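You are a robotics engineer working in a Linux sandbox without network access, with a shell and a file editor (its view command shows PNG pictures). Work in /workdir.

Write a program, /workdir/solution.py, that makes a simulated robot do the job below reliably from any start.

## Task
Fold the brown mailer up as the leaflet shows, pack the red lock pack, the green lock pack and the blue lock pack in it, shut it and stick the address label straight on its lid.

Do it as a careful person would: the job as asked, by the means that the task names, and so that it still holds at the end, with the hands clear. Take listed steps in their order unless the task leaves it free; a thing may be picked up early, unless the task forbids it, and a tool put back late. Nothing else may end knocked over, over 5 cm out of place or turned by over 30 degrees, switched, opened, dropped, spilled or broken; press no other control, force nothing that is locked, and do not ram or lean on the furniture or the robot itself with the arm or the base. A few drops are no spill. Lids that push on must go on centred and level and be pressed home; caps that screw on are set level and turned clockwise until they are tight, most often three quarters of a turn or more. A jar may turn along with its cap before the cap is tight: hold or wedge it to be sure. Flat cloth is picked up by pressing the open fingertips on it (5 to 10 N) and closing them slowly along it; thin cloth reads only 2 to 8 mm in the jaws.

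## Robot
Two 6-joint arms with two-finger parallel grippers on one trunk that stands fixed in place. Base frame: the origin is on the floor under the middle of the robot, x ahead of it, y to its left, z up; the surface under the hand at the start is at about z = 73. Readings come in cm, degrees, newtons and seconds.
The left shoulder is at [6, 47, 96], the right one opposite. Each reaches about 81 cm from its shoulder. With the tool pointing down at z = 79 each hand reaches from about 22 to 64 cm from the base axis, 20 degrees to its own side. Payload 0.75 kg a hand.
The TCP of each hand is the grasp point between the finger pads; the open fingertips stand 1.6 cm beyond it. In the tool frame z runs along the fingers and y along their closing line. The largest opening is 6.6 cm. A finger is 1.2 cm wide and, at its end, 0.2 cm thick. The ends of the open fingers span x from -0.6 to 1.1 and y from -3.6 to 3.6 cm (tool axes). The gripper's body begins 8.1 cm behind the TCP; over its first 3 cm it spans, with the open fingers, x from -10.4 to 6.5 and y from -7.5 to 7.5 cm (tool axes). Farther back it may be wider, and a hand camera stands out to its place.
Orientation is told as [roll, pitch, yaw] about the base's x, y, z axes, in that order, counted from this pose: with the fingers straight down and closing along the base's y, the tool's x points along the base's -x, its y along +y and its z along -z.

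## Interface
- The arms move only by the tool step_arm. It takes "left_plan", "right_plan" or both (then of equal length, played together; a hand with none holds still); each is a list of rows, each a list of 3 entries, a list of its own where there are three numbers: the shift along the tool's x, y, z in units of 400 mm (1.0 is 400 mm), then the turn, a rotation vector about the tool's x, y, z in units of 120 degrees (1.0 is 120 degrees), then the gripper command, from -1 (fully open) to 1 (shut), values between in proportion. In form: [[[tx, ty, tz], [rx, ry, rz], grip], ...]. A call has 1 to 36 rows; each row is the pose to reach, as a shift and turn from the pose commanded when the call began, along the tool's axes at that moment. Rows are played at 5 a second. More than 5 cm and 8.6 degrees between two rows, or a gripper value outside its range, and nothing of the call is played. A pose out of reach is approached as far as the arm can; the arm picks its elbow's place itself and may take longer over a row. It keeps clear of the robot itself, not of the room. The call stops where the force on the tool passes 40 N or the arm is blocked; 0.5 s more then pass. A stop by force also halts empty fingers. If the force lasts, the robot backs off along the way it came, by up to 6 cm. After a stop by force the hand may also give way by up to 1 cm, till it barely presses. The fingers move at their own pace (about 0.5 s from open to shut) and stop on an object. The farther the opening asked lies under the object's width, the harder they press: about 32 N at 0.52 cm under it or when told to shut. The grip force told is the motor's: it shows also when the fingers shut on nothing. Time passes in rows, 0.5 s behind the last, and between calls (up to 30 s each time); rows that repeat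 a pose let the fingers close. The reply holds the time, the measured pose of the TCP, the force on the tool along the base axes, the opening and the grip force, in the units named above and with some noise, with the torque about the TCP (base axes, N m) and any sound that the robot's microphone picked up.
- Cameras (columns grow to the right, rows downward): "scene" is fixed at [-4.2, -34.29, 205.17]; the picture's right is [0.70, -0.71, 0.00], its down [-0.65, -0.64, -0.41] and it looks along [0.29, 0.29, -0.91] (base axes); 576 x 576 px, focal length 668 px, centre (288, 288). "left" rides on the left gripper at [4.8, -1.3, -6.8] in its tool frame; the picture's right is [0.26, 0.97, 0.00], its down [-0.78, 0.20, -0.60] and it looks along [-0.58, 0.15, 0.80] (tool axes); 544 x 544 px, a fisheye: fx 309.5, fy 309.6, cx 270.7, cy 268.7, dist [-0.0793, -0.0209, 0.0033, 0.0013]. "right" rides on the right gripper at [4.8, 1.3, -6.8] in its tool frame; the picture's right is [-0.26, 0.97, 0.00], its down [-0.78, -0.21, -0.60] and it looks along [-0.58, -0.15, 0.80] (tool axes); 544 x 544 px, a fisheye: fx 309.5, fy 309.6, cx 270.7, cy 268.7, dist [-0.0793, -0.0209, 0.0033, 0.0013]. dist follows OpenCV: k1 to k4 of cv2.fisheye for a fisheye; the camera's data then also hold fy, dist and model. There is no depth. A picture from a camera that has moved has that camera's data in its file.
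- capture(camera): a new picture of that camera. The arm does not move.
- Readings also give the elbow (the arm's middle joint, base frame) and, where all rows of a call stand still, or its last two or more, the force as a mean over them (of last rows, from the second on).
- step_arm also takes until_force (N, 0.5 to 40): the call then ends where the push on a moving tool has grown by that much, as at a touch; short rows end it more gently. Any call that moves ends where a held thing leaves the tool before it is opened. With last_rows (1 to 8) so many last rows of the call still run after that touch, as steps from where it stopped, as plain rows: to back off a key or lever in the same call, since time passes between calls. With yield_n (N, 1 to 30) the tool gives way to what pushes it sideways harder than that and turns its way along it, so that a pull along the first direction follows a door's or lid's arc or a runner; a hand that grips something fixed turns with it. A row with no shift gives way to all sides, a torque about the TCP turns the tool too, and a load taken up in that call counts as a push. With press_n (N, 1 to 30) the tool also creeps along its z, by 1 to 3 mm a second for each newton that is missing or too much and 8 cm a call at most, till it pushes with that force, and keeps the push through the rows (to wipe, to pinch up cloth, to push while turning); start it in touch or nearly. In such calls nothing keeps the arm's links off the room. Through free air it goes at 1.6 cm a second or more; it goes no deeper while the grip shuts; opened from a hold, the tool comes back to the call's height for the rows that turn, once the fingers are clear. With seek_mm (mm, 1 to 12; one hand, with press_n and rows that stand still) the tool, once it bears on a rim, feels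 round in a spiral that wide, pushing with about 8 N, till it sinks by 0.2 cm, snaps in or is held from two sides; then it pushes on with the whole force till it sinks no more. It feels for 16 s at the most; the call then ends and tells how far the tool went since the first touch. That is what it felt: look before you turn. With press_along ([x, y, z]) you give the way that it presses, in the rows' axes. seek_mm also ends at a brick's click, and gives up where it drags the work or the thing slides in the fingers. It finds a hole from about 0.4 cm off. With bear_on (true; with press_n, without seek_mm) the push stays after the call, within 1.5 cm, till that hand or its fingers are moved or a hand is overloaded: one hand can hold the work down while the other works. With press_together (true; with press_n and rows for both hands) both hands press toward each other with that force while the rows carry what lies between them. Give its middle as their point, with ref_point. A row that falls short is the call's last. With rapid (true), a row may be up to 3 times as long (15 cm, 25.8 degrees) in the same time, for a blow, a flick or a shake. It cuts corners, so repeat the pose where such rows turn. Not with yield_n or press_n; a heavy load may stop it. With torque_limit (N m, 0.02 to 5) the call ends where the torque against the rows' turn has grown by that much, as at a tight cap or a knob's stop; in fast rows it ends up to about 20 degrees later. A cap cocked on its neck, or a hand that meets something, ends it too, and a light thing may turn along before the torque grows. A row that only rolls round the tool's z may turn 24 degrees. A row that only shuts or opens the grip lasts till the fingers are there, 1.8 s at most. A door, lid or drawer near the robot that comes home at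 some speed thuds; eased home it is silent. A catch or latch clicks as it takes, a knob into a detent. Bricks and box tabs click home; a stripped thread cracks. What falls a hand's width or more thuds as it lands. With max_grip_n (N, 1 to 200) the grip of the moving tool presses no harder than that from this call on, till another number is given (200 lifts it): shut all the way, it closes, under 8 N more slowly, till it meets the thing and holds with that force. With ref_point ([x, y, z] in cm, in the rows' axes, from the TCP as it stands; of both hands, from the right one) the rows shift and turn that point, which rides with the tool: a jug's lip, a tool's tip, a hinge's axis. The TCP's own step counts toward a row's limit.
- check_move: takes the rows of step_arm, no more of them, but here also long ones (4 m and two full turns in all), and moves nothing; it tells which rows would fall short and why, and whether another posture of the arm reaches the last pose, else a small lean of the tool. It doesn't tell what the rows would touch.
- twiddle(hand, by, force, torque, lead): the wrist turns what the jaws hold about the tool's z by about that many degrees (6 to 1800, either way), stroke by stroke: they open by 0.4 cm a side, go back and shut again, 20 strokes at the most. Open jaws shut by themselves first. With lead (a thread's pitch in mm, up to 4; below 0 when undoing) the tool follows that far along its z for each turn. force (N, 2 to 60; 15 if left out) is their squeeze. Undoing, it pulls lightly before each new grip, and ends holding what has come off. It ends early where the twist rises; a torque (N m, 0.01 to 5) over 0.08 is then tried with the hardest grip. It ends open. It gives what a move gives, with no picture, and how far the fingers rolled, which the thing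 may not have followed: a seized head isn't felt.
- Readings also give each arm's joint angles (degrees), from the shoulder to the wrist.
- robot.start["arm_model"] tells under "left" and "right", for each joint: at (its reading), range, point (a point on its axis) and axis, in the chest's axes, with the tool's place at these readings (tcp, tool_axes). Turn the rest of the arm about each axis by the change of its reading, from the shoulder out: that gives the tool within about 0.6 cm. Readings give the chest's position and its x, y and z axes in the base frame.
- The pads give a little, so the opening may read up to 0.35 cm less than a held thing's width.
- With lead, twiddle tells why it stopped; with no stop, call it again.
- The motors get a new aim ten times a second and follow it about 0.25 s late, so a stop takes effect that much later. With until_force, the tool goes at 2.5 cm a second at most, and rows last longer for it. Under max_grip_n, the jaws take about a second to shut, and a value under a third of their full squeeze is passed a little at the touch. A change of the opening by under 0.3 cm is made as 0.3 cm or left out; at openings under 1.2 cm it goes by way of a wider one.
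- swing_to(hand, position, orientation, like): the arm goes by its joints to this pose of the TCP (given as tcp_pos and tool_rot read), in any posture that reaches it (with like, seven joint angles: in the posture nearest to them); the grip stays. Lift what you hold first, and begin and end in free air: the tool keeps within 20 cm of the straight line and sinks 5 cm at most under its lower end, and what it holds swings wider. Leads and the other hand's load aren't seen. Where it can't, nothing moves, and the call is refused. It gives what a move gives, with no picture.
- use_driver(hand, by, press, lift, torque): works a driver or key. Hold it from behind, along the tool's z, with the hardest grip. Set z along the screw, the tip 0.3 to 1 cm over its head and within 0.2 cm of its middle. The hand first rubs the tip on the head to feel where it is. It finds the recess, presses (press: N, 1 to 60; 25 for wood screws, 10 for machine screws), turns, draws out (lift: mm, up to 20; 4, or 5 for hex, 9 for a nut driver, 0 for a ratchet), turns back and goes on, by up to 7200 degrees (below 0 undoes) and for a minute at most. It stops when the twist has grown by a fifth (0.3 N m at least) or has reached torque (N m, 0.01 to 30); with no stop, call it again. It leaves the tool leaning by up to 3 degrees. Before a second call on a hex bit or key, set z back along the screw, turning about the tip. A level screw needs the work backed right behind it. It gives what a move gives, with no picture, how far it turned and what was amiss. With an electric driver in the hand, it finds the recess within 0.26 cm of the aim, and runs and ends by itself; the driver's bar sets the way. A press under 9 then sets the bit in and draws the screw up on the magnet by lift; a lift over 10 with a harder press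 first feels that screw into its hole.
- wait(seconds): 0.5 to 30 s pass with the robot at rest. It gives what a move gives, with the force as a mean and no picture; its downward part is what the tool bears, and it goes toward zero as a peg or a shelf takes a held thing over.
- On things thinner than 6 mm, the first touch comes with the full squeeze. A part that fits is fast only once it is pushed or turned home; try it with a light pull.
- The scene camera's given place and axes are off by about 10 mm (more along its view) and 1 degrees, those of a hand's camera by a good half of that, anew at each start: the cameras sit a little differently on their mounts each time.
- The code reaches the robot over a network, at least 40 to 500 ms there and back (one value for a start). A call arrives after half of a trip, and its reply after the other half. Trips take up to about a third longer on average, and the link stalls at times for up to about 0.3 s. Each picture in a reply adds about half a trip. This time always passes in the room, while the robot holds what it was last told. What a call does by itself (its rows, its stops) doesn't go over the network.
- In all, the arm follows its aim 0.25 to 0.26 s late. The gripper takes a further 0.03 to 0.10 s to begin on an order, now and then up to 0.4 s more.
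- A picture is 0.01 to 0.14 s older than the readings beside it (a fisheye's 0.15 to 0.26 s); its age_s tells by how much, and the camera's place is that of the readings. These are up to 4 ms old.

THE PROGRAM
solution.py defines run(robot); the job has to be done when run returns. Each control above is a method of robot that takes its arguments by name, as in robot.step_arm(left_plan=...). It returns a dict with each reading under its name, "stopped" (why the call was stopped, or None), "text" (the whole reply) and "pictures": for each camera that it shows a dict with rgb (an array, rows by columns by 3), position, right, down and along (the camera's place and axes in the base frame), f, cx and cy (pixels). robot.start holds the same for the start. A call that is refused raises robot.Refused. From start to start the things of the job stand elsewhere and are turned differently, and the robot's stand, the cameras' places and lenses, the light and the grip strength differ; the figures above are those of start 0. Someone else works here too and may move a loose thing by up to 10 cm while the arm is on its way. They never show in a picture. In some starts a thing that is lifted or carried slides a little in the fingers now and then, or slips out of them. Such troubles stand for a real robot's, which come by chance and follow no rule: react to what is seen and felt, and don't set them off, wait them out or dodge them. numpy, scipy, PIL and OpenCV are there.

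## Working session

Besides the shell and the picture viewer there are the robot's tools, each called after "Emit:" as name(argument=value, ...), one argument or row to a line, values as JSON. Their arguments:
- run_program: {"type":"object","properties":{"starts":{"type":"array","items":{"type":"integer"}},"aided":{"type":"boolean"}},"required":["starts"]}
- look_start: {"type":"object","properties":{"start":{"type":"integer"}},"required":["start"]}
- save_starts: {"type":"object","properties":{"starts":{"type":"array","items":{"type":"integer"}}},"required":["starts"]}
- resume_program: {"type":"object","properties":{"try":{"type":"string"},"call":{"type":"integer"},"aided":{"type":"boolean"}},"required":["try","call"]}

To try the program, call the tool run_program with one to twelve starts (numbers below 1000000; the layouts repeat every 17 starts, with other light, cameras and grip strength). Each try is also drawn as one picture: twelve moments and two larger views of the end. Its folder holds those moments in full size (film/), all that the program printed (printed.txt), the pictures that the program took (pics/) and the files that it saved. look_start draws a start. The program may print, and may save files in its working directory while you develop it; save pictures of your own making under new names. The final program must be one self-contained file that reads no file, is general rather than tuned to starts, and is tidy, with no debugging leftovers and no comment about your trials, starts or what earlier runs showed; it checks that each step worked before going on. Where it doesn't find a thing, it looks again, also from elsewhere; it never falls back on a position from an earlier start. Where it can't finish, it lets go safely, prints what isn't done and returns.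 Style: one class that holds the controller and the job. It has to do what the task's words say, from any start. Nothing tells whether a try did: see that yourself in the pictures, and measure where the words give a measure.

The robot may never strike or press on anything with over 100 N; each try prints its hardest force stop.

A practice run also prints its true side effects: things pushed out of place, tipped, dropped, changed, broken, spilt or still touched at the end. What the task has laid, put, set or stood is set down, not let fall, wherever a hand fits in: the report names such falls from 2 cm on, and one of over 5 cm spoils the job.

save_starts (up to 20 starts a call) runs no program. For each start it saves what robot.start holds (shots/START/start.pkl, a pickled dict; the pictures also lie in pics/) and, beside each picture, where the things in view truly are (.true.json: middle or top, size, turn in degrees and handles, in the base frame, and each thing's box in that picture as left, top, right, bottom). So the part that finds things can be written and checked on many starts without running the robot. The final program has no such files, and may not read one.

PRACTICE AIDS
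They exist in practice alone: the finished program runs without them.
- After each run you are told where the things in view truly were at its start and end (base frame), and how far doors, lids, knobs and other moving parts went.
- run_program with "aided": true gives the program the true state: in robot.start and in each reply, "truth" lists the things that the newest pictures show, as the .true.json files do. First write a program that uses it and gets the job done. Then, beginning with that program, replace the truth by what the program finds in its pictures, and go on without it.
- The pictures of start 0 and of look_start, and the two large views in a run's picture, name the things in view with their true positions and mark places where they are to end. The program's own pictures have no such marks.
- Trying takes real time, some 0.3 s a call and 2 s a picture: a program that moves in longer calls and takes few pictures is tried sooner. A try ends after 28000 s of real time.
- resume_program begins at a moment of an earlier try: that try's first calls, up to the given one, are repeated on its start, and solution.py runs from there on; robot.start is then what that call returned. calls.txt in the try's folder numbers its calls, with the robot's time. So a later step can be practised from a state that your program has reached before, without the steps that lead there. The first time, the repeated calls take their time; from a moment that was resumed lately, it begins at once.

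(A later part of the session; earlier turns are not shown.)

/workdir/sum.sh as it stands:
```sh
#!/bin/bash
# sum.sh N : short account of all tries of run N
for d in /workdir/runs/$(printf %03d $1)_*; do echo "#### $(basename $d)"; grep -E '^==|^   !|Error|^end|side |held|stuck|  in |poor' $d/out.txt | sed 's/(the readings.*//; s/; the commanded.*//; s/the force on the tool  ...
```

```bash
cd /workdir && cat src/50_fold.py
```

```text
    # ------------------------------------------------------------------ folding

    def spot(self, name, point, **angles):
        """Where in the box frame a point of a panel of the flat blank is, with some creases at other angles."""
        return carry(self.panel_poses(frame(), {**self.fold, **angles})[NAMES.index(name)], point)

    def catch_edge(self, hand, place, edge, length, pitch=0, spin=0, gap=0.6):
        """Close one fingertip against a free edge while the other presses on the card; whether it grips.

        In the frame of this place the flap points toward the hand's own side.
        """
        def at(roll, height, press=0.0, push=0.0):
            point = [edge[0], edge[1] + gap - OPEN / 2, height + 0.55 * abs(sin(pitch))]
            return self.tip(hand, point, [roll, pitch, spin], OPEN, place=place, force=[0, -push, -press])

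        self.go(**{hand: [at(0, 5), at(0, 1.4)]})
        self.move(**{hand: [at(0, CARD), at(0, CARD, 10)]}, pace=0.7, touching=True)
        card = self.tip_at(hand, cos(spin))[2]
        self.move(**{hand: at(5, CARD, 10)}, touching=True)
        roll = np.clip(np.degrees((card - self.tip_at(hand, -cos(spin))[2] - 0.06) / (OPEN + 0.2)), -1, 4)
        self.move(**{hand: at(roll, CARD / 2, 16, 3)}, touching=True)
        self.play([{hand: (self.sent[hand], length - 1.8)}], max_grip_n=7)
        return self.now[hand + '_width'] > length - 1.3

    def roll_up(self, hand, place, edge, length, most, pitch=0, spin=0, gap=0.6):
        """Catch a flap's edge, roll it up as far as the arm reaches and let it go."""
        caught = self.catch_edge(hand, place, edge, length, pitch, spin, gap)
        start, width, force = self.aimed(hand), self.width[hand], self.force[hand]
        pivot = carry(place, [edge[0], SIDE[hand] * (edge[1] - length - 0.2), CARD / 2])

        def at(angle):
            rotation = turn(SIDE[hand] * angle * place[:3, 0])
            return frame(rotation, pivot - rotation @ pivot) @ start

        angle = caught * next((angle for angle in range(most, 20, -3) if self.strain(hand, at(angle)) < 0.3), 20)
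        if caught:
            steps = (1, 2, 3.5, 6, *np.linspace(10, angle, angle // 4))
            self.move(**{hand: [(at(step), width, force) for step in steps]}, touching=True, rest=4)
            caught = self.now[hand + '_width'] > width + 0.4
        say('   roll',angle,caught,self.now[hand + '_width'])
        self.move(**{hand: [(at(angle), OPEN, share * force) for share in (0.3, 0)]}, touching=True, max_grip_n=200)
        self.move(**{hand: [self.shifted(hand, 3 * UP), (frame(None, 7 * UP) @ start, OPEN, np.zeros(3))]}, touching=True)
        return angle * caught

    def fork(self, angle, point, width=OPEN):
        """The left hand's waypoint with its lower fingertip on a point of the lid, the back wall being at this angle."""
        spin = np.interp(angle + self.fold['lid'], [0, 36, 150], [0, 40, 93])
        return self.tip('left', self.spot('lid', point, back=angle), [58, 0, spin], width, finger=-1)

    def open_flap(self, hand, name, least, yaw, *catch, **grasp):
        """Roll a flap up by its edge till it stays open far enough for a finger."""
        for _ in range(7):
            if self.fold[name] > least:
                return
            peak = self.fold[name] + self.roll_up(hand, self.box @ frame(turn([0, 0, yaw])), *catch, **grasp)
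            self.fold[name] = max(self.fold[name], 0.5 * (peak - 13))
            self.park(hand)
            self.look({name: 8, 'back': 4})
        raise Failed(f'the {name} flap could not be lifted off the table')

    def swing_back_wall(self, peak):
        """Push the back wall up to an angle with a finger behind the lid."""
        rest = self.fold['back']
        if rest < 15:
            x = 19.3
            self.go(left=[self.fork(0, [x, 16.5, z]) for z in (5, 0.7)])
            way = [self.fork(angle, [x, y, 0.45]) for angle, y in ((0, 14.5), (0, 9.0), (3, 8.4), (8, 7.6), (16, 7))]
        else:
            x = 18.2
            self.go(left=[self.fork(rest, [x, 17, z]) for z in (2, -2.0)])
            way = [self.fork(rest, [x, 8.5, -2.0])]
        way += [self.fork(angle, [x, 7, 0]) for angle in (*np.arange(max(30, rest + 5), peak, 8), peak)]
        self.move(left=way, pace=1.2, touching=True)

    def leave_lid(self, start, rest):
        """Let the back wall swing back to its rest and draw the fingers out sideways."""
        way = [self.fork(angle, [18.5, 7, 0]) for angle in np.arange(start, rest - 15, -8)]
        self.move(left=way + [self.fork(rest - 15, [18.5, 18, 0])], pace=2.0, touching=True)
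        self.fold['back'] = rest

    def bear_down(self, hand, pose):
        """Press a wall over till the shut hand is at this pose, and give the crease time to set."""
        for force in (8, 12, 16, 20, 24):
            self.move(**{hand: (pose, 0.0, -force * UP)}, pace=0.4, touching=True, rest=3)
            say('   bear',force,round(self.tool(hand)[2, 3] - pose[2, 3],2),self.now[hand+'_contact_force'])
            if self.tool(hand)[2, 3] < pose[2, 3] + 0.15:
                break
        self.now = self.robot.wait(seconds=14)
        self.peek(hand)

    def lid_pinch(self, wall, lid, width):
        """The left hand's waypoint with its far pad flat on the back of the lid."""
        place = self.box @ frame(turn([0, 90 - wall - lid, 0]), self.spot('back', [12.2, 0, CARD / 2], back=wall))
        return self.tip('left', [CARD / 2 + 0.1, 7, 6], [54, 0, 90], width, -1, place)

    def set_back_wall(self, peak):
        """Overbend the back wall by pressing the upright lid down on it, which leaves the lid leaning back."""
        self.swing_back_wall(88)
        self.move(left=[self.lid_pinch(92, 0, width) for width in (5, 0.3)], pace=1.0, touching=True)
        self.grip('left', 0)
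        self.where('left'); self.peek('left')
        way = [self.lid_pinch(wall, 98 - wall, 0.3)[0] for wall in np.linspace(98, peak, 8)]
        self.move(left=[(pose, 0.0, np.zeros(3)) for pose in way[:-1]], pace=0.4, touching=True)
        self.bear_down('left', way[-1])
        self.move(left=[(pose, 0.0, np.zeros(3)) for pose in way[:-4:-1]], pace=1.5, touching=True)
        self.move(left=[self.lid_pinch(118, -26, 2.5), self.lid_pinch(100, -30, 5)], pace=1.5, touching=True)
        self.fold.update({'back': 0.6 * peak, 'lid': -27, 'left back ear': -30, 'right back ear': -30})
        self.move(left=[self.fork(self.fold['back'], [18.5, y, -2]) for y in (7, 18)], pace=2.0, touching=True)

    def front_hook(self, angle, reach, drop=0.0, width=2.0):
        """The right hand's waypoint with its near fingertip behind the front wall."""
        point = [3.2, 5.9 + reach * cos(angle), CARD / 2 + reach * sin(angle) - drop]
        lean = np.interp(angle, [20, 60, 150], [2, 14, 8])
        return self.tip('right', point, [lean, 17, 0], width, -1, self.box @ frame(turn([0, 0, -90])))

    def sweep_front_wall(self, peak=146):
        """Hook the front wall's edge, push it over and give the crease time to set."""
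        def hook(angles):
            return [self.front_hook(angle, 5.0, width=3.0) for angle in angles]

        rest = self.fold['front']
        if rest < 45:
            drop = min(1.3, 6.3 * sin(rest) - 0.6)
            self.go(right=[self.front_hook(rest, 7.0, down, OPEN) for down in (-4, drop + 0.7 * sin(rest))])
            self.play([{'right': (self.sent['right'], 3.0)}], max_grip_n=4)
            width = self.now['right_width']
            way = [self.front_hook(angle, 7.1 - (OPEN - width) / 2, drop - 0.6 * max(0, sin(angle) - sin(rest)), width)
                   for angle in np.arange(rest + 2, 58, 5)]
            self.move(right=[(pose, 3.0, force) for pose, _, force in way], pace=0.8, touching=True)
            self.where('right',-1); self.peek('right')
        else:
            self.go(right=[self.front_hook(rest - 20, 6.0, down, 5) for down in (-5, 0)])
        self.move(right=hook(np.linspace(72, peak - 6, 8)), pace=1.0, touching=True, max_grip_n=200)
        aim = peak
        for _ in range(5):
            self.move(right=hook([aim]), pace=1.0, touching=True)
            x, _, z = self.tip_at('right', -1)
            short = peak - np.degrees(np.arctan2(z - CARD / 2, -x - 5.9))
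            say('   front',round(aim),round(short,1),self.now['right_contact_force'])
            if short < 1.5:
                break
            aim = min(peak + 18, aim + short)
        self.now = self.robot.wait(seconds=18)
        self.peek('right')
        self.move(right=hook(np.linspace(aim, 70, 7)) + [self.front_hook(70, 5, -6, 3.0)], pace=1.5, touching=True)
        self.fold.update({'front': 0.6 * peak, 'left front ear': -15, 'right front ear': -15})

    def ear_push(self, hand, wall, angle, lift=0.0):
        """The waypoint with the shut fingertips on the outside of an ear.

        The left ears are pushed low, to spare the walls, which nothing holds up yet.
        """
        name, back, low = f'{hand} {wall} ear', wall == 'back', hand == 'left'
        ahead = np.interp(angle, [-45, 0, 15, 70, 130], [0, 12, 14, -16, -20] if back else [-6, -12, -12, -6, -4])
        leans = [44, 46, 48] if low else [46, 30, 18] if back else [18, 18, 18]
        lean, height, reach = (np.interp(angle, [15, 80, 130], values)
                               for values in (leans, [7.4, 8.6, 8.2] if low else [8, 9.6, 9.8], [13.5, 13.1, 13.0]))
        upright = np.interp(angle, [-10, 15, 80], [self.fold[wall], 97, 94]) if low else 90
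        point = self.spot(name, [height if back else -height, SIDE[hand] * reach, -0.3], **{wall: upright, name: max(angle, -40)})
        point[0] += np.sign(point[0]) * max(0, -40 - angle) / 10
        return self.tip(hand, point * [1, SIDE[hand], 1] + lift * np.array([0, sin(lean), cos(lean)]), [lean, ahead, 0])

    def sweep_ear(self, hand, wall, peak):
        """Push an ear in, past its place."""
        name = f'{hand} {wall} ear'
        start = self.fold[name] - 25
        self.move(**{hand: [self.ear_push(hand, wall, start, lift) for lift in (8, 0)]})
        self.move(**{hand: [self.ear_push(hand, wall, angle) for angle in np.linspace(start + 16, peak, 13)]},
                  pace=1.2, touching=True, rest=8)
        self.peek(OTHER[hand],hand)
        self.move(**{hand: [self.ear_push(hand, wall, angle, lift) for angle, lift in ((100, 0), (70, 0.5), (60, 8))]},
                  touching=True)
        self.fold[name] = 0.56 * peak

    def side_touch(self, hand, y, z, lean, width, finger):
        """The waypoint with a fingertip here in the cross-section of this hand's side wall."""
        return self.tip(hand, [-0.8, y, z], [lean, np.interp(lean, [0, 25], [-14, -8]), 0], width, finger)

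    def straddle(self, height, width, press=0):
        """The right hand's waypoint with one finger on the base and the other outside the front wall."""
        return self.tip('right', [-2.3, 5, height], [19, 3, -90], width, 1, force=-press * UP)

    def wall_pinch(self, height, width, place=None, press=0):
        """The left hand's waypoint astride the finished left wall."""
        return self.tip('left', [-2, 9, height], [0, -15, 0], width, place=place, force=-press * UP)

    def grasp_box(self):
        """Take hold of the finished left wall."""
        for _ in range(3):
            self.go(left=[self.wall_pinch(height, 4.5) for height in (11, 7.5)])
            if self.move(left=self.wall_pinch(1.6, 4.5), pace=1.5):
                self.move(left=self.wall_pinch(1.6, 0), touching=True, rest=3)
                if 0.5 < self.now['left_width'] < 1.3:
                    return
            self.move(left=[self.shifted('left', z * UP, 4.5) for z in (0.1, 10)], touching=True)
            self.park()
            self.look()
        raise Failed('the box could not be taken hold of')

    def shift_box(self, goal):
        """Slide the box to a place by its left wall, which stays in the hand."""
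        self.move(left=[self.wall_pinch(1.6, 0, between(self.box, goal, share), 3) for share in (0, 0.5, 1)],
                  pace=1.5, touching=True, rest=1)
        self.box = goal

    def put_box(self, goal):
        """Slide the box to a place and let go of its wall."""
        self.shift_box(goal)
        self.move(left=[self.wall_pinch(height, 3) for height in (1.6, 1.6, 1.6, 10)], touching=True)
        self.park()
        self.look({'lid': 5})

    def right_side_place(self):
        """A place for the box where the right hand gets at its side, within reach and clear of the feeder."""
        def cost(place):
            poses = [place @ touch for touch in touches]
            cramped = max(self.strain('right', pose) for pose in poses) + self.strain('left', place @ hold)
            near = max(0, 2.0 - min(self.feeder_gap(pose) for pose in poses[:2]))
            return 5 * cramped + 3 * near + abs(heading(place)) / 12 + abs(place[0, 3] - 37) / 6 + abs(place[1, 3] - 6) / 8

        touches = [inverse(self.box) @ self.side_touch('right', *point)[0] for point in (
            (24.6, 1, 52, OPEN, -1), (20, 1, 52, OPEN, -1), (5.6, 6.7, -10, 0.4, 1), (8.5, 1.2, 0, 0.9, 1), (9, 8.3, 30, OPEN, -1))]
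        hold = inverse(self.box) @ self.wall_pinch(1.6, 0)[0]
        return min((on_table(x, y, yaw) for x in (33, 36, 39) for y in range(2, 14, 2) for yaw in (0, 12)), key=cost)

    def roll_side(self, hand):
        """Raise a side wall, fold its inner half over the ears and pinch it flat against them; whether it lies flat."""
        def follow(points, pace=1.0):
            done = self.move(**{hand: [self.side_touch(hand, *point) for point in points]}, pace=pace, touching=True, rest=1)
            self.where(hand,points[-1][-1],np.round(points[-1][:2],1))
            return done

        self.clicks = 0
        if self.fold[f'{hand} outer'] < 25:
            self.go(**{hand: [self.side_touch(hand, 24.6, z, 52, OPEN, -1) for z in (6, 0.75)]})
            arc = [(9.33 + 8.15 * cos(angle), CARD / 2 + 8.15 * sin(angle), np.interp(angle, [10, 90], [52, 30]), OPEN, -1)
                   for angle in (12, 24, 38, 52, 66, 80, 93)]
            follow([(17.6, 0.6, 52, OPEN, -1)] + arc + [(y, z, 30, OPEN, -1) for y, z in ((8.0, 7.7), (7.4, 7.2), (6.9, 6.7))])
            self.peek(hand)
            follow([(6.7, 6.7, 25, 0.4, -1)], 0.4)
            follow([(5.8, 6.7, -6, 0.4, 1)])
            follow([(5.7, 6.7, -12, 2.5, 1), (5.6, 6.7, -11, OPEN, 1)], 0.3)
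        else:
            _, y, z = self.spot(f'{hand} inner', [0, SIDE[hand] * 19.5, 0]) * SIDE[hand]
            z = abs(z)
            self.go(**{hand: [self.side_touch(hand, y + off, z + off, 35, OPEN, 1) for off in (5, 1.5)]})
            follow([(y - 0.3, z - 0.5, 35, OPEN, 1), (y / 2 + 2.6, z / 2 + 3.0, 24, OPEN, 1), (5.6, 6.3, 12, OPEN, 1)])
        follow([(5.4, 5.6, 10, OPEN, 1), (5.3, 4.8, 3, 4.6, 1)], 0.8)
        self.peek(hand)
        if hand == 'left':
            self.move(right=self.straddle(CARD, 4.3, 14), touching=True, rest=1)
        flat = (follow([(5.9, 3.6, 0, 3.7, 1), (6.9, 2.2, 0, 2.8, 1), (7.3, 1.3, 0, 2.6, 1)], 0.6)
                and self.tip_at(hand)[2] < 2.6 and follow([(8.95, 1.6, 0, 0, 0)], 0.15)
                and 0.6 < self.now[hand + '_width'] < 1.15)
        self.peek(hand)
        if not flat:
            self.move(**{hand: [self.side_touch(hand, y, z, lean, OPEN, 1)
                                for y, z, lean in ((5.4, 5.6, 10), (6, 7, 15), (10, 11, 30), (12, 15, 30))]}, pace=1.2, touching=True)
        return flat

    def latch(self, hand):
        """Stroke down the pinched side wall, with a light grip that grows, till both its tabs have clicked into the base."""
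        def at(height, width, press=0):
            return *self.side_touch(hand, 9, height, 0, width, 0)[:2], -press * UP

        for squeeze in (7, 10, 13, 16):
            if self.clicks > 1:
                break
            self.move(**{hand: [at(height, 1.7) for height in (1.6, 1.6, 1.6, 3)]}, pace=1.0, touching=True)
            self.move(**{hand: at(3, 0)}, touching=True, rest=5, max_grip_n=squeeze)
            self.move(**{hand: [at(2.5, 0, 8), at(0.9, 0, 8)]}, pace=0.4, touching=True, rest=1)
            self.where(hand,0,f'latch {squeeze}'); self.peek(hand)
        self.move(**{hand: [at(height, 3.5) for height in (1.2, 1.2, 1.2, 10)]}, touching=True, max_grip_n=200)
```

```bash
cd /workdir && cat src/80_job.py
```

```text
    # ------------------------------------------------------------------ the job, step by step

    def survey(self):
        self.calibrate()
        self.find_packs()
        self.find_label()
        self.leftmost = max(pack[1, 3] for pack in self.packs.values())
        self.line = min(1.0, self.leftmost - 19.5)

    def clear_table(self):
        """Put the packs where the blank and the hands won't meet them, and lay the blank square."""
        goal = on_table(27.7, self.line, 0)
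        parts = ([(-6, 23), (6, 23)], [(-12.2, 14.5), (21, 14)], [(21, 8.2), (28, 7.8), (29.4, 5.8)])
        swept = [np.concatenate([carry(between(self.box, goal, share), [[x, s * y, 0] for x, y in part for s in (1, -1)])
                                 for share in (0, 0.5, 1)]) for part in parts]
        for zones, later in ((swept, self.work_zones()), (self.work_zones(), [])):
            self.make_room(zones, later)
            self.park()
            self.look()
            self.bring(27.7, (9, 12))

    def raise_lid(self):
        """Crease the back wall, so that the lid stands off the table."""
        for _ in range(4):
            self.bring(27.7, (9, 12))
            self.open_flap('left', 'left wing', 12.5, 0, (19.9, 13.6), 5.4, 44, pitch=-22)
            self.clamp('right')
            self.swing_back_wall(95)
            self.peek('left')
            self.leave_lid(95, 52)
            self.unhold('right')
            self.park()
            self.look({'back': 60, 'left wing': 8, 'lid': 4})
            if self.fold['back'] > 27:
                return
        raise Failed('the lid could not be raised')

    def fold_front(self):
        for _ in range(4):
            self.bring(37.5, (1, 18.5))
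            self.open_flap('right', 'front', 11, -90, (3.2, 12.2), 6.3, 40, pitch=12, gap=0.4)
            self.hold('left', (3.5, 3.6), (26, 5, -78), 15)
            self.sweep_front_wall()
            self.unhold('left', (0, 4, 10))
            self.park()
            self.look({'front': 90, 'back': 5, 'left front ear': 35, 'right front ear': 35})
            if self.fold['front'] > 78:
                return
        raise Failed('the front wall does not stay up')

    def fold_back(self):
        for peak, least in ((163, 84), (167, 82), (169, 78)):
            self.bring(29.5, (1, 18.5), 1.5)
            self.clamp('right')
            self.set_back_wall(peak)
            self.unhold('right')
            self.park()
            self.look({'back': 70, 'lid': 30, 'left back ear': 35, 'right back ear': 35, 'left wing': 8, 'front': 5})
            if self.fold['back'] > least:
                return
        raise Failed('the back wall does not stay up')

    def open_side(self, hand):
        self.open_flap(hand, f'{hand} inner', 12.5, 0, (-0.8, 22.55), 6.25, 44, pitch=-6, spin=180, gap=0.45)

    def open_sides(self):
        self.bring(37.5, (1, 18.5), 1.5)
        for hand in SIDE:
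            self.open_side(hand)

    def fold_left_ears(self):
        for _ in range(3):
            walls = [wall for wall in ('front', 'back') if self.fold[f'left {wall} ear'] < 60]
            if not walls:
                return
            self.clamp('right', (-1.2, 14.0), 4.8)
            for wall in walls:
                self.sweep_ear('left', wall, 150)
            self.unhold('right', (0, 0, 12))
            self.park()
            self.look({'left front ear': 140, 'left back ear': 140, 'front': 5, 'back': 5, 'lid': 5, 'left inner': 4})
        raise Failed('the left ears do not stay in')

    def fold_left_side(self):
        for _ in range(4):
            if self.fold['left inner'] < 10:
                self.open_side('left')
            self.go(right=[self.straddle(height, 6.2) for height in (12, 1.5)])
            self.move(right=[self.straddle(CARD, *step) for step in ((6.2, 0), (6.2, 14), (3.5, 14))],
                      pace=0.5, touching=True, rest=3)
            self.look({'lid': 5, 'left inner': 4})
            if self.roll_side('left'):
                self.latch('left')
            self.move(right=self.straddle(CARD, 6.2), touching=True)
            self.unhold('right', (0, 0, 12))
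            self.park()
            if self.side_holds('left'):
                return
        raise Failed('the left side could not be rolled in')

    def side_holds(self, side):
        """See whether a side that was rolled in has stayed so, has sprung back or was missed."""
        def state(*angles):
            return {**self.fold, **{f'{side} {part}': angle for part, angle in
                                    zip(('outer', 'top', 'inner', 'front ear', 'back ear'), (*angles, 87, 87))}}

        views = self.free_views()
        states = [{**state(90, 81, 98), 'front': 90, 'back': 89}, state(50, 35, 65), self.fold]
        fits = [self.track(views, self.box, fold, {'lid': 5})[3]['good'].mean() for fold in states]
        say('   side',side,'clicks',self.clicks,np.round(fits,2))
        fits[0] += 0.06 if self.clicks else -0.12
        best = int(np.argmax(fits))
        self.fold = states[best]
        loose = {'lid': 5, 'right inner': 5, 'right front ear': 5, 'right back ear': 5} if side == 'left' else {'lid': 5}
        if best:
            loose.update({f'{side} outer': 45, f'{side} top': 8, f'{side} inner': 30, 'back': 5})
        self.look(loose, views)
        return best == 0

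    def fold_right_ears(self):
        self.grasp_box()
        self.shift_box(self.right_side_place())
        self.look({'lid': 5, 'right inner': 5, 'right front ear': 25, 'right back ear': 25})
        for _ in range(3):
            walls = [wall for wall in ('front', 'back') if self.fold[f'right {wall} ear'] < 60]
            if not walls:
                return
            for wall in walls:
                self.sweep_ear('right', wall, 152)
            self.park('right')
            self.look({'right front ear': 140, 'right back ear': 140, 'lid': 5, 'right inner': 4})
        raise Failed('the right ears do not stay in')

    def fold_right_side(self):
        for _ in range(4):
            if self.fold['right inner'] < 10:
                self.open_side('right')
            if self.roll_side('right'):
                self.latch('right')
            self.park('right')
            if self.side_holds('right'):
                self.put_box(on_table(32, self.line, 0))
                return
        raise Failed('the right side could not be rolled in')

    def pack(self):
        for colour, point in zip(COLOURS, ([0.7, -2.5, CARD], [0.7, 3.15, CARD], [0.7, 0.3, CARD + PACK[2]])):
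            self.pack_in(colour, point)
        self.park()
        self.look({'lid': 5})

    def square_box(self):
        """Bring the open box back in front of the robot if it has strayed."""
        if not self.near(on_table(32, self.line, 0), 2.0, 8):
            self.grasp_box()
            self.put_box(on_table(32, self.line, 0))

    def crease_lid(self):
        """Fold the tuck flap and both wings forward, one hand holding the lid for the other."""
        self.square_box()
        self.take_lid()
        self.crease_tuck()
        self.fold_wing('right')
        self.move(left=[self.lid_touch('left', 0, y, 0, width, 0) for y, width in ((6.5, 0), (6.5, 5), (6.5, 5), (17, 5))], touching=True)
        self.fold_wing('left')
        hands = SIDE
        for _ in range(3):
            self.move(**{hand: self.leave_wing(hand) for hand in hands}, pace=1.2, touching=True)
            self.fold['lid'] = -10
            self.park()
            self.look({'lid': 30, 'tuck': 45, 'left wing': 40, 'right wing': 40})
            hands = [hand for hand in SIDE if self.fold[f'{hand} wing'] < 72] or ['left'] * int(self.fold['tuck'] < 42)
            if not hands:
                return
            for hand in hands:
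                self.fold_wing(hand)
            if hands == ['left'] and self.fold['tuck'] < 42:
                self.crease_tuck()
        raise Failed('the flaps of the lid do not stay folded')

    def shut(self):
        self.lower_lid()
        self.park()
        self.look({'lid': 50, 'tuck': 25})
        for _ in range(4):
            home = self.tuck_in()
            self.park()
            self.look({'lid': 55})
            if home and self.fold['lid'] > 72:
                self.fold['lid'] = 91
                return
            self.fold['tuck'] = 55
            self.look({'lid': 8, 'tuck': 40})
        raise Failed('the lid does not stay shut')

    def stick_label(self):
        self.slide_shut_box(on_table(39.5, self.line, 0))
        self.park()
        self.look()
        for _ in range(3):
            self.peel_label()
            grip = self.held_label()
            if grip is not None:
                self.lay_label(grip)
                self.press_label()
                return
            self.find_label()
        raise Failed('the label could not be peeled off')

    def steps(self):
        """The steps, under what they achieve."""
        return {'folding the mailer': [self.survey, self.clear_table, self.raise_lid, self.fold_front, self.fold_back,
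                                       self.open_sides, self.fold_left_ears, self.fold_left_side, self.fold_right_ears,
                                       self.fold_right_side],
                'packing it': [self.pack], 'shutting it': [self.crease_lid, self.shut], 'labelling it': [self.stick_label]}

    def withdraw(self):
        """Set down a pack that is still held, let go and take the hands clear."""
        if self.now['left_width'] > PACK[1] - 0.6 and self.now['left_grasp_force'] > 10:
            self.move(left=self.shifted('left', (TABLE + 2.2 - self.tool('left')[2, 3]) * UP), touching=True, until_force=15)
        self.restart(SIDE)
        self.move(**{hand: [self.shifted(hand, z * UP, OPEN) for z in (0, 0, 0, 8)] for hand in SIDE}, touching=True, max_grip_n=200)
        self.park()

    def run(self):
        """Do the steps in their order; where one cannot be done, let go and tell what is left."""
        undone = self.steps()
        try:
            for name, steps in self.steps().items():
                for step in steps:
                    step()
                del undone[name]
        except (Failed, self.robot.Refused) as error:
            print(f'Stopped, as {error}. Not done: {", ".join(undone)}.')
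            self.withdraw()
        else:
            print('The mailer is folded, packed, shut and labelled.')
```

```bash
cd /workdir && sed -n '/fold_front @/,/open_sides @/p' runs/097_start43/out.txt | cut -c1-260 | head -150
```

```text
== fold_front @141 t=325.8 13:06
   edges 660 724
  look36 [29.9  1. ] 0.0 err [-0.3 -0.5  0. ]
   clamp right [0.36 0.39] 0.3 [np.float64(0.36), np.float64(0.4)] [-8.1, -7.4, 27.4] [0.02, -0.77, -0.2]
   l tip [ 5.93  7.16 12.43] miss [ 0.45  0.16 -0.01] F [-4.  4.  3.] w 0.2
  pic37 : Lwing 4, Router 2, lid 5, Rfront ear -27, back 86 | box 29.9 1.6 73.4 1.0 tilt 2
   !158 [370.9] stopped in row 4 (left hand): the force on the tool passed its limit at 40 N (the readings are from after the stop); the commanded pose is now the measured one
   bear 8 1.8 [-3.4, 5.4, 4.9]
   !160 [374.4] stopped in row 7 (left hand): the force on the tool passed its limit at 40 N (the readings are from after the stop); the commanded pose is now the measured one
   bear 12 1.58 [-1.3, 3.5, 6.3]
   !162 [377.8] stopped in row 6 (left hand): the force on the tool passed its limit at 40 N (the readings are from after the stop); the commanded pose is now the measured one
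   bear 16 1.38 [-0.4, 3.5, 7.4]
   !164 [380.8] stopped in row 6 (left hand): the force on the tool passed its limit at 40 N (the readings are from after the stop); the commanded pose is now the measured one
   bear 20 1.22 [-1.7, 3.8, 7.1]
   !166 [384.1] stopped in row 7 (left hand): the force on the tool passed its limit at 40 N (the readings are from after the stop); the commanded pose is now the measured one
   bear 24 0.98 [-1.5, 2.8, 5.8]
  pic38 : Lwing 4, lid -43, Lback ear -22, Lfront ear -27, Rback ear -22 | box 30.3 1.5 73.1 0.0 tilt 0
   edges 638 744
  look40 [30.   1.1] 0.2 err [-0.2 -0.4  0.2] back 80/None lid -18/-19 Lback ear -11/-11 Rback ear -12/-11 Lwing 12/13 front 90/None
   clamp right [0.36 0.38] 0.2 [np.float64(0.35), np.float64(0.41)] [-9.0, -7.4, 26.1] [0.03, -0.76, -0.23]
   l tip [ 5.43  7.   12.45] miss [-0.02  0.01  0.  ] F [-6.  7.  5.] w 0.2
  pic41 : Lwing 8, lid -9, Rback ear -11, Lback ear -11, Rfront ear -27, back 98 | box 30.4 1.6 73.2 0.0 tilt 0
   !188 [444.4] stopped in row 4 (left hand): the force on the tool passed its limit at 42 N (the readings are from after the stop); the commanded pose is now the measured one
   bear 8 2.2 [-0.3, 2.9, 3.8]
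   !190 [447.9] stopped in row 7 (left hand): the force on the tool passed its limit at 40 N (the readings are from after the stop); the commanded pose is now the measured one
   bear 12 2.05 [-0.6, 4.8, 7.4]
   !192 [451.3] stopped in row 7 (left hand): the force on the tool passed its limit at 40 N (the readings are from after the stop); the commanded pose is now the measured one
   bear 16 1.94 [0.9, 4.0, 6.2]
   !194 [454.6] stopped in row 7 (left hand): the force on the tool passed its limit at 40 N (the readings are from after the stop); the commanded pose is now the measured one
   bear 20 1.81 [-2.5, 4.4, 6.0]
   !196 [457.8] stopped in row 6 (left hand): the force on the tool passed its limit at 40 N (the readings are from after the stop); the commanded pose is now the measured one
   bear 24 1.69 [-0.9, 4.2, 7.3]
  pic42 : Lwing 6, lid -46, Lback ear -30, Lfront ear -27, Rback ear -30 | box 30.5 1.5 73.1 0.0 tilt 0
   edges 674 770
  look44 [30.1  1.2] 0.7 err [-0.2 -0.3  0.7] back 83/None lid -20/-21 Lback ear -17/-17 Rback ear -18/-17 Lwing 12/12 front 90/None
== fold_back @207 t=489.8 13:10
   edges 535 777
  look46 [37.3  1.2] 1.7 err [-0.1 -0.4  0.7]
   roll 44 True 5.81
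   edges 660 719
  look48 [37.5  0.2] 0.8 err [-0.2 -0.4 -0.2] Linner 10/12 back 78/None
   roll 44 True 5.75
   edges 675 787
  look50 [37.6 -0.2] 0.7 err [-0.2 -0.4 -0.3] Linner 22/23 back 78/None
   roll 44 True 5.71
   edges 655 750
  look52 [37.7  0.6] 2.1 err [-0.2 -0.4  0.1] Rinner 12/13 back 77/None
   roll 44 True 5.64
   edges 659 748
  look54 [37.9  1. ] 2.4 err [-0.1 -0.4  0.4] Rinner 20/20 back 77/None
== open_sides @258 t=609.4 13:13
```

```bash
cd /workdir && sed -n '/fold_front @/,/open_sides @/p' runs/097_start42/out.txt | cut -c1-260 | head -100; ./sum.sh 97 | tail -50
```

```text
== fold_front @165 t=451.1 13:08
   edges 653 701
  look44 [29.6  1. ] -0.2 err [ 0.2 -0.3 -0.2]
   clamp right [0.26 0.31] 0.4 [np.float64(0.25), np.float64(0.33)] [-9.2, -8.0, 25.5] [0.01, -0.85, -0.2]
   l tip [ 5.89  7.01 12.55] miss [0.41 0.02 0.1 ] F [-4.  4.  3.] w 0.22
  pic45 : Lwing 6, Router 1, lid 6, tuck 1, Rfront ear -15, back 86 | box 29.0 1.3 73.3 1.0 tilt 1
   !184 [503.8] stopped in row 5 (left hand): the force on the tool passed its limit at 40 N (the readings are from after the stop); the commanded pose is now the measured one
   bear 8 1.73 [1.0, 0.5, 2.0]
   bear 12 1.0 [-7.5, 12.5, 32.3]
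   bear 16 0.62 [-6.9, 9.1, 33.8]
   bear 20 0.25 [-4.0, 5.4, 32.4]
   bear 24 -0.5 [-0.1, -4.2, 22.0]
  pic46 : Lwing 1, Lback ear -79, Lfront ear -15, lid -59, front 88, tuck 1 | box 29.2 1.2 73.2 0.0 tilt 0
   edges 625 725
  look48 [29.5  1. ] 0.5 err [ 0.3 -0.2  0.5] back 93/None lid -27/-28 Lback ear -45/-45 Rback ear -46/-45 Lwing 9/8 front 87/None
== fold_back @199 t=548.1 13:11
   edges 551 804
  look50 [37.7  0.9] 0.0 err [ 0.5 -0.2  0. ]
   roll 44 True 5.8
   edges 704 818
  look52 [37.7  0.2] -0.7 err [ 0.3 -0.2  0.3] Linner 14/14 back 88/None
   roll 44 True 5.82
   edges 691 797
  look54 [38.   0.9] -0.5 err [ 0.4 -0.1  0.5] Rinner 16/18 back 88/None
== open_sides @230 t=623.4 13:13
   !189 [420.7] stopped in row 7 (left hand):  at 40 N 
   !191 [423.6] stopped in row 6 (left hand):  at 40 N 
   !193 [426.6] stopped in row 7 (left hand):  at 40 N 
fold_back@204 open_sides@244 fold_left_ears@263 t=593.9 13:13
   side left clicks 0 [0.45 0.67 0.71]
   side left clicks 0 [0.47 0.65 0.72]
   side left clicks 0 [0.45 0.66 0.74]
   side left clicks 0 [0.45 0.65 0.74]
FailedError the left side could not be rolled in
end @357 t=799.3
#### 097_start48
survey@22 clear_table@79 raise_lid@103 fold_front@138 fold_back@169 t=388.4 13:07
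   !171 [395.5] stopped in row 10 (left hand):  at 40 N 
   !177 [408.4] stopped in row 10 (left hand):  at 40 N 
   !183 [421.8] stopped in row 11 (left hand):  at 40 N 
open_sides@227 fold_left_ears@246 t=563.6 13:12
   !264 [607.2] heard: click, click
   side left clicks 2 [0.85 0.66 0.61]
fold_left_side@272 fold_right_ears@290 t=659.5 13:15
   !305 [691.8] heard: click, click
   side right clicks 2 [0.86 0.75 0.53]
fold_right_side@315 t=707.7 13:17
  in (([ 1.01, -2.63,  0.3 ]), (179.72070357263308))
  in (([0.52, 3.42, 0.3 ]), (179.6338314101101))
  in (([0.83, 0.28, 2.3 ]), (-179.89276408441484))
pack@365 crease_lid@400 shut@435 t=938.6 13:24
   held (([0.25, 0.11, 0.51]), ([ 0.34, -0.34, -0.67]))
   stuck [ 0.26 -2.48  6.81] -1.121299199829827
stick_label@485 t=1024.2 13:26
end @488 t=1024.2
#### 097_start49
survey@20 clear_table@85 raise_lid@110 fold_front@165 t=377.4 13:07
   !184 [424.4] stopped in row 5 (left hand):  at 40 N 
   !186 [428.0] stopped in row 8 (left hand):  at 40 N 
   !188 [431.5] stopped in row 7 (left hand):  at 40 N 
   !190 [434.7] stopped in row 7 (left hand):  at 40 N 
   !192 [437.9] stopped in row 7 (left hand):  at 40 N 
   !215 [503.1] stopped in row 4 (left hand):  at 41 N 
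   !217 [506.6] stopped in row 7 (left hand):  at 40 N 
   !219 [510.0] stopped in row 7 (left hand):  at 40 N 
   !221 [513.4] stopped in row 7 (left hand):  at 40 N 
   !223 [516.6] stopped in row 7 (left hand):  at 40 N 
fold_back@234 open_sides@274 fold_left_ears@293 t=691.7 13:15
   side left clicks 0 [0.5  0.72 0.63]
   side left clicks 0 [0.55 0.78 0.82]
   side left clicks 0 [0.57 0.74 0.77]
   !410 [930.9] stopped in row 7 (left hand):  at 52 N 
   side left clicks 0 [0.56 0.75 0.76]
FailedError the left side could not be rolled in
end @426 t=951.1
```

```bash
cd /workdir && cat src/10_motion.py src/30_hands.py
```

```text
class MailerJob:
    """Drives the two arms through the job and watches the work with the hand cameras."""

    def __init__(self, robot):
        self.robot = robot
        self.now = robot.start
        self.chain, self.mount, self.sent, self.aim, self.width = {}, {}, {}, {}, {}
        self.offset = {hand: np.zeros(6) for hand in SIDE}  # true joint angles less the read ones
        self.sag = {hand: 0.2 * np.eye(6)[1] for hand in SIDE}  # where the joints rest beside their command
        self.slack = {hand: np.zeros(6) for hand in SIDE}  # the side of its play each joint is driven on
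        self.force = {hand: np.zeros(3) for hand in SIDE}  # what each fingertip is meant to push with
        self.bend = {hand: np.zeros(6) for hand in SIDE}  # how far that force bends the joints
        self.mount_error = {hand: frame() for hand in SIDE}
        self.grey = {}
        self.box = on_table(28, 0, 0)
        self.fold = dict.fromkeys(NAMES, 0.0)
        self.line = 0.0  # the y on which the mailer is worked on
        self.leftmost = 0.0  # the greatest y on which a pack is known to have the table under it
        self.packs = {}
        self.label = None  # its pose on the feeder
        self.swing = frame()  # how the right hand is turned aside about the fingertip that holds the label
        self.clicks = 0
        self.prepare_blank()
        for hand in SIDE:
            self.chain[hand] = self.read_chain(robot.start['arm_model'][hand])
            self.mount[hand] = inverse(self.read_pose(hand)) @ self.camera_pose(robot.start['pictures'][hand])
            self.width[hand] = OPEN
            self.sent[hand] = self.read_pose(hand)
            self.aim[hand] = self.joints(hand)

    # ------------------------------------------------------------------ arms

    def read_chain(self, model):
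        axes = unit(np.array(model['axis'])[JOINTS])
        chest = np.array(self.now['chest position'])
        tool = Rotation.from_matrix(np.array(model['tool_axes']).T).as_matrix()
        return dict(zero=np.array(model['at'])[JOINTS], limits=np.array(model['range'])[JOINTS],
                    points=np.array(model['point'])[JOINTS] + chest, axes=axes,
                    cross=np.array([np.cross(np.eye(3), axis) for axis in axes]),
                    tool=frame(tool, np.array(model['tcp']) + chest))

    def forward(self, hand, joints, jacobian=False):
        chain = self.chain[hand]
        rotation, origin, points, axes = np.eye(3), np.zeros(3), [], []
        for point, axis, cross, angle in zip(chain['points'], chain['axes'], chain['cross'], joints - chain['zero']):
            points.append(rotation @ point + origin)
            axes.append(rotation @ axis)
            step = np.eye(3) + sin(angle) * cross + (1 - cos(angle)) * cross @ cross
            origin = origin + rotation @ (point - step @ point)
            rotation = rotation @ step
        pose = frame(rotation, origin) @ chain['tool']
        if not jacobian:
            return pose
        return pose, np.vstack([np.cross(axes, pose[:3, 3] - np.array(points)).T, np.transpose(axes)])

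    def solve(self, hand, goal, joints=None):
        """Joint angles for a tool pose, as near to it as the arm gets with its elbow and wrist bent the usual way."""
        limits = self.chain[hand]['limits']
        low = np.maximum(limits[:, 0] + 2, [-180, -180, 12, -160, 12, -180]) + self.offset[hand]
        high = np.minimum(limits[:, 1] - 1.5, [180, 180, 180, 160, 180, 180]) + self.offset[hand]
        if joints is None:
            joints = np.array([45, 25, 85, 0, 70, 45.0])
            twist = (inverse(self.forward(hand, joints)) @ goal)[:2, :2]
            spin = np.degrees(np.arctan2(twist[1, 0] - twist[0, 1], np.trace(twist)))
            joints[5] += spin * np.sign(self.chain[hand]['axes'][5] @ self.chain[hand]['tool'][:3, 2])
            tries = [self.solve(hand, goal, np.clip(joints + [0, 0, 0, 0, 0, lap], low, high))
                     for lap in (0, -360, 360) if abs(joints[5] + lap) < 260]
            return min(tries, key=lambda joints: np.dot(apart(self.forward(hand, joints), goal), [5, 1]))
        weight = np.array([1, 1, 1, 12, 12, 12])
        for _ in range(40):
            pose, jacobian = self.forward(hand, joints, True)
            miss = np.r_[goal[:3, 3] - pose[:3, 3], np.radians(turn_of(goal[:3, :3] @ pose[:3, :3].T))] * weight
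            jacobian = jacobian * weight[:, None]
            pull = jacobian.T @ miss
            jacobian[:, ((joints <= low) & (pull < 0)) | ((joints >= high) & (pull > 0))] = 0
            step = np.degrees(np.linalg.solve(jacobian.T @ jacobian + 0.3 * np.eye(6), jacobian.T @ miss))
            joints = np.clip(joints + step * min(1, 15 / (np.abs(step).max() + 1e-9)), low, high)
            if np.abs(step).max() < 0.01:
                break
        return joints

    def route(self, hand, way):
        """The waypoints, with more between them where a wide turn has to follow the wrist's own joints."""
        last, joints, route = (self.aimed(hand), self.width[hand]), self.aim[hand] + self.offset[hand], []
        for pose, width, force in way:
            goal = self.solve(hand, pose)
            count = int(np.abs(goal - joints)[3:].max() / 21) + 1
            for share in np.arange(1, count) / count:
                turned = self.forward(hand, joints + share * (goal - joints))[:3, :3]
                route.append((frame(turned, between(last[0], pose, share)[:3, 3]), last[1] + share * (width - last[1]), force))
            route.append((pose, width, force))
            last, joints = (pose, width), goal
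        return route

    def read_pose(self, hand):
        return frame(tool_axes(self.now[hand + '_tool_rot']), self.now[hand + '_tcp_pos'])

    def joints(self, hand, pose=None):
        """The joint angles as read, refined by the finer reading of the tool's pose."""
        goal = self.read_pose(hand) if pose is None else pose
        joints = np.array(self.now[hand + '_joint angles'])[JOINTS]
        weight = np.array([1, 1, 1, 20, 20, 20])
        for _ in range(4):
            pose, jacobian = self.forward(hand, joints, True)
            miss = np.r_[goal[:3, 3] - pose[:3, 3], np.radians(turn_of(goal[:3, :3] @ pose[:3, :3].T))] * weight
            jacobian = jacobian * weight[:, None]
            joints = joints + np.degrees(np.linalg.solve(jacobian.T @ jacobian + np.eye(6), jacobian.T @ miss))
        return joints

    def tool(self, hand):
        """Where the tool truly is."""
        return self.forward(hand, self.joints(hand) + self.offset[hand])

    def aimed(self, hand):
        """Where the tool was last meant to be."""
        return self.forward(hand, self.aim[hand] + self.offset[hand])

    def move(self, left=None, right=None, pace=3.0, touching=False, rest=0, **options):
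        """Take the hands through their waypoints, each (pose, opening, force); False if that was cut short.

        In free air the way starts from the measured pose, and what is missed at its end
        corrects the estimate of the sag.
        """
        ways = {hand: way if isinstance(way, list) else [way]
                for hand, way in (('left', left), ('right', right)) if way is not None}
        if not touching:
            self.restart(ways)
            ways = {hand: self.route(hand, way) for hand, way in ways.items()}
        last = {hand: (self.aimed(hand), self.width[hand], self.force[hand]) for hand in ways}
        rows = []
        for index in range(max(map(len, ways.values()))):
            goal = {hand: way[min(index, len(way) - 1)] for hand, way in ways.items()}
            gaps = np.array([[*apart(last[hand][0], goal[hand][0]), np.linalg.norm(goal[hand][2] - last[hand][2])]
                             for hand in ways])
            count = max(1, int(np.ceil((gaps / [pace, min(7.0, 6 * pace), 4.0]).max() - 0.02)))
            for share in np.arange(1, count + 1) / count:
                rows.append({})
                for hand in ways:
                    width, force = (a + share * (b - a) for a, b in zip(last[hand][1:], goal[hand][1:]))
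                    rows[-1][hand] = self.lead(hand, between(last[hand][0], goal[hand][0], share), force), width
            last = goal
        done = self.play(rows + rows[-1:] * rest, **options)
        if not done:
            holding = {hand: (self.aimed(hand), self.width[hand], 0.8 * self.force[hand])
                       for hand in SIDE if hand not in ways and self.force[hand].any()}
            self.restart(SIDE)
            if holding:
                self.move(**holding, touching=True)
        elif not touching:
            for hand in ways:
                miss = np.clip(self.joints(hand) - self.aim[hand], -1, 1)
                self.sag[hand] = np.clip(self.sag[hand] + 0.25 * miss * np.abs(self.slack[hand]), -2, 2)
        return done

    def restart(self, hands):
        for hand in hands:
            self.aim[hand], self.force[hand], self.bend[hand] = self.joints(hand), np.zeros(3), np.zeros(6)

    def lead(self, hand, pose, force):
        """The command that brings the tool from its last aim to this true pose, pushing with this force.

        The joints are led by what the force bends them and by their friction's play.
        """
        joints = self.solve(hand, pose, self.aim[hand] + self.offset[hand]) - self.offset[hand]
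        bend = self.forward(hand, joints, True)[1].T @ np.r_[force, np.cross(1.6 * pose[:3, 2], force)] / STIFFNESS
        step = joints + bend - self.aim[hand] - self.bend[hand]
        self.slack[hand] = np.clip(self.slack[hand] + step / 0.1, -1, 1)
        self.aim[hand], self.force[hand], self.bend[hand] = joints, force, bend
        lever = np.linalg.norm((pose[:3, 3] - 12 * pose[:3, 2] - self.chain[hand]['points'][1])[:2]) / 50
        shoulder = np.eye(6)[1] * (lever - 0.8)  # the shoulder sags and sticks more, the farther the arm reaches
        return self.forward(hand, joints + bend - self.sag[hand] - shoulder + (PLAY + 0.55 * shoulder) * self.slack[hand])

    def play(self, rows, resume=3, **options):
        """Send rows of {hand: (command, opening)}, split to the limits of step_arm; False if they were cut short.

        Card that slides between the jaws stops a call as a lost thing does, so the rows go on after such a stop.
        """
        last, steps = {hand: self.sent[hand] for hand in rows[0]}, []
        for row in rows:
            gaps = np.array([apart(last[hand], row[hand][0]) for hand in row])
            count = max(1, int(np.ceil((gaps / [4.8, 8.4]).max())))
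            steps += [{hand: (between(last[hand], pose, (k + 1) / count), width) for hand, (pose, width) in row.items()}
                      for k in range(count)]
            last = {hand: row[hand][0] for hand in row}
        idle = {hand: (self.sent[hand], self.width[hand]) for hand in SIDE if hand not in last}
        for first in range(0, len(steps), 36):
            part, plans = steps[first:first + 36], {}
            for hand in last:
                shifts = [(inverse(self.sent[hand]) @ row[hand][0], row[hand][1]) for row in part]
                plans[hand + '_plan'] = [[(shift[:3, 3] / 40).tolist(), (turn_of(shift[:3, :3]) / 120).tolist(),
                                          float(np.clip(1 - 2 * width / OPEN, -1, 1))] for shift, width in shifts]
            self.now = self.robot.step_arm(**plans, **options)
            self.clicks += self.now['text'].count('click')
            for hand in last:
                self.sent[hand], self.width[hand] = part[-1][hand]
                if f'{hand} hand out of reach' in self.now['text']:
                    self.restart([hand])
                    self.sent[hand] = self.lead(hand, self.tool(hand), np.zeros(3))
            if self.now['stopped']:  # a stop takes the commands of both hands back to where they are
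                self.sent = {hand: self.read_pose(hand) for hand in SIDE}
            lost = re.search(r'in row (\d+).*left the tool', self.now['text'])
            if lost and resume:
                rest = steps[first + int(lost[1]) - 1:]
                return (not idle or self.play([idle], resume - 1)) and self.play(rest, resume - 1, **options)
            if self.now['stopped'] or 'out of reach' in self.now['text']:
                return False
        return True

    def go(self, left=None, right=None, within=0.25, **options):
        """Move through free air, then take up what the hands still miss."""
        ways = {hand: way if isinstance(way, list) else [way]
                for hand, way in (('left', left), ('right', right)) if way is not None}
        done = self.move(**ways, **options)
        for _ in range(2):
            off = {hand: way[-1] for hand, way in ways.items() if apart(self.tool(hand), self.aimed(hand))[0] > within}
            if done and off:
                done = self.move(**off)
        return done

    def grip(self, hand, width, **options):
        self.play([{hand: (self.sent[hand], width)}] * 3, **options)

    def tip(self, hand, point, angles, width=0.0, finger=0, place=None, force=(0, 0, 0)):
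        """The waypoint that puts a fingertip on a point of the box frame (Y toward this hand's side).

        The angles are the wrist's lean toward its own side, its lean ahead and its spin. Finger -1
        is the one on the hand's own side at no spin, 1 the other, 0 the middle between them.
        """
        s = -SIDE[hand]
        rotation = Rotation.from_euler('XYZ', np.multiply(angles, [s, 1, s]), degrees=True).as_matrix() @ DOWN
        end = [0.25, s * finger * (width / 2 + 0.1), 1.6]
        pose = frame(rotation, np.array(point, float) * [1, -s, 1] - rotation @ end)
        place = self.box if place is None else place
        return place @ pose, width, place[:3, :3] @ np.multiply(force, [1, -s, 1])

    def tip_at(self, hand, finger=0):
        """Where that fingertip is, in the same terms."""
        s = -SIDE[hand]
        end = [0.25, s * finger * (self.now[hand + '_width'] / 2 + 0.1), 1.6]
        return carry(inverse(self.box) @ self.tool(hand), end) * [1, -s, 1]

    def shifted(self, hand, shift, width=None, force=(0, 0, 0)):
        """The waypoint that lies this far, in base axes, from the last aim."""
        return frame(None, shift) @ self.aimed(hand), self.width[hand] if width is None else width, np.array(force, float)


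    # ------------------------------------------------------------------ common moves

    def home(self, hand):
        """Beside and above the mailer, with all of it in the hand camera's view."""
        return self.tip(hand, [2, 18, 20], [25, 0, 80], OPEN, place=on_table(max(31, self.box[0, 3]), self.line, 0))

    def park(self, *hands):
        self.move(**{hand: self.home(hand) for hand in hands or SIDE}, pace=4.0, rest=1)

    def rise(self, hand, height=4.0, width=None):
        self.move(**{hand: self.shifted(hand, height * UP, width)}, touching=True)

    def hand_points(self, pose, width=OPEN):
        """Points all over a hand at this pose."""
        shares = np.linspace(0, 1, 5)[:, None, None, None]
        return carry(pose, np.concatenate([(block[:, None] * shares + block[None] * (1 - shares)).reshape(-1, 3)
                                           for block in self.hand_blocks(width)]))

    def strain(self, hand, pose, width=OPEN, margin=2.6):
        """How far a pose lies out of the arm's easy reach or too near the platform, in cm."""
        joints = self.solve(hand, pose)
        distance, angle = apart(self.forward(hand, joints), pose)
        beyond = self.hand_points(pose, width)[:, ::2] - PLATFORM
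        gap = (np.linalg.norm(np.maximum(beyond, 0), axis=1) + np.minimum(beyond.max(1), 0)).min()
        cramped = np.maximum([22 - joints[2], 22 - joints[4], abs(joints[5]) - 160], 0).sum() / 10
        return distance + angle / 5 + cramped + max(0, margin - gap)

    def feeder_gap(self, pose):
        """How far an open hand at this pose keeps from the label's feeder."""
        x, y, z = self.hand_points(inverse(self.label) @ pose).T
        return np.max([np.abs(x - 2.7) - 7.2, np.abs(y) - 6, z], 0).min()

    def free_views(self):
        """New pictures from the hands that neither hold nor press anything."""
        return [self.picture(hand) for hand in SIDE if self.width[hand] > OPEN - 0.1 and not self.force[hand].any()]

    def look(self, loose=None, views=None):
        """Follow the box and its loose creases (name: how far off it may be) in new pictures."""
        loose = loose or {}
        for wide in (False, True, True):
            views, box, fold = views or self.free_views(), self.box, dict(self.fold)
            for reach, grain in [(12, 2.0)] * wide + [(4, 1.0)]:
                box = self.search(views, fold, box, reach, np.arange(-2, 2.1, 0.5 / grain) * reach * grain, grain)
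                for name in loose:
                    fold[name] = self.scan(views, box, fold, name, loose[name]) if loose[name] > 9 else fold[name]
            box, fold, _, edges = self.track(views, box, fold, {name: min(span, 12) for name, span in loose.items()})
            if edges['good'][edges['free']].mean() > 0.55:
                self.box, self.fold = box, fold
                say('   edges',edges['good'].sum(),len(edges['good']))
                return
            say('   poor look',edges['good'][edges['free']].mean())
            if wide:
                self.park(*[view['hand'] for view in views])
                views = None
        raise Failed('the mailer was lost from sight')

    def near(self, place, distance, angle):
        """Whether the box is this near to a place."""
        return np.max(np.divide(apart(self.box, place), [distance, angle])) < 1

    def hold(self, hand, point, angles, press=16, above=5.0):
        """Press the card on the table with the shut fingertips."""
        self.move(**{hand: [self.tip(hand, [*point, z], angles) for z in (above, 1.2)]})
        self.move(**{hand: [self.tip(hand, [*point, CARD], angles, force=-force * UP) for force in (0, press)]},
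                  pace=1.0, touching=True)

    def clamp(self, hand, point=(0.5, 20), width=OPEN, press=20):
        """Press this hand's side wall on the table with both open fingertips, so that the blank cannot turn."""
        def at(tilt, height, force=0):
            return self.tip(hand, [*point, height], [10, tilt, -90], width, force=-force * UP)

        self.move(**{hand: [at(4, 6), at(4, 1.5)]})
        heights = []
        for tilt in (4, -4):
            self.move(**{hand: [at(tilt, 0.55), at(tilt, 0.55, 10)]}, pace=1.0, touching=True)
            heights.append(min(self.tip_at(hand, finger)[2] for finger in (-1, 1)))
        tilt = np.clip(np.degrees((heights[1] - heights[0]) / (width + 0.2)), -3, 3)
        self.move(**{hand: at(tilt, np.mean(heights), press)}, touching=True)
        say('   clamp',hand,np.round(heights,2),round(tilt,1),[round(self.tip_at(hand,f)[2],2) for f in (1,-1)],self.now[hand+'_contact_force'],self.now[hand+'_torque'])

    def unhold(self, hand, shift=(0, 0, 5)):
        self.move(**{hand: [self.shifted(hand, 0.3 * UP), self.shifted(hand, shift)]}, touching=True)

    def drag(self, goal, spot):
        """Slide the flat blank to a place under one fingertip of each hand."""
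        start, ways = self.box, {}
        self.move(**{hand: [self.tip(hand, [*spot, z], [0, 0, 0]) for z in (6, 1.2)] for hand in SIDE})
        for hand in SIDE:
            poses = [self.tip(hand, [*spot, CARD], [0, 0, 0], place=between(start, goal, share))[0]
                     for share in (0, 0, 0, 0.33, 0.67, 1)]
            along = unit(poses[-1][:3, 3] - poses[0][:3, 3])
            ways[hand] = [(pose, 0.0, force) for pose, force in zip(poses, [0 * UP, -12 * UP] + [5 * along - 12 * UP] * 4)]
        self.move(**ways, pace=1.2, touching=True)
        self.box = goal
        self.move(**{hand: [self.shifted(hand, z * UP) for z in (0.5, 6)] for hand in SIDE}, touching=True)

    def bring(self, x, spot, within=0.7):
        """Slide the mailer square in front of the robot, this far ahead."""
        goal = on_table(x, self.line, 0)
        for _ in range(5):
            if self.near(goal, within, 3 * within):
                return
            self.drag(goal, spot)
            self.park()
            self.look()
        raise Failed('the mailer could not be brought into place')
```

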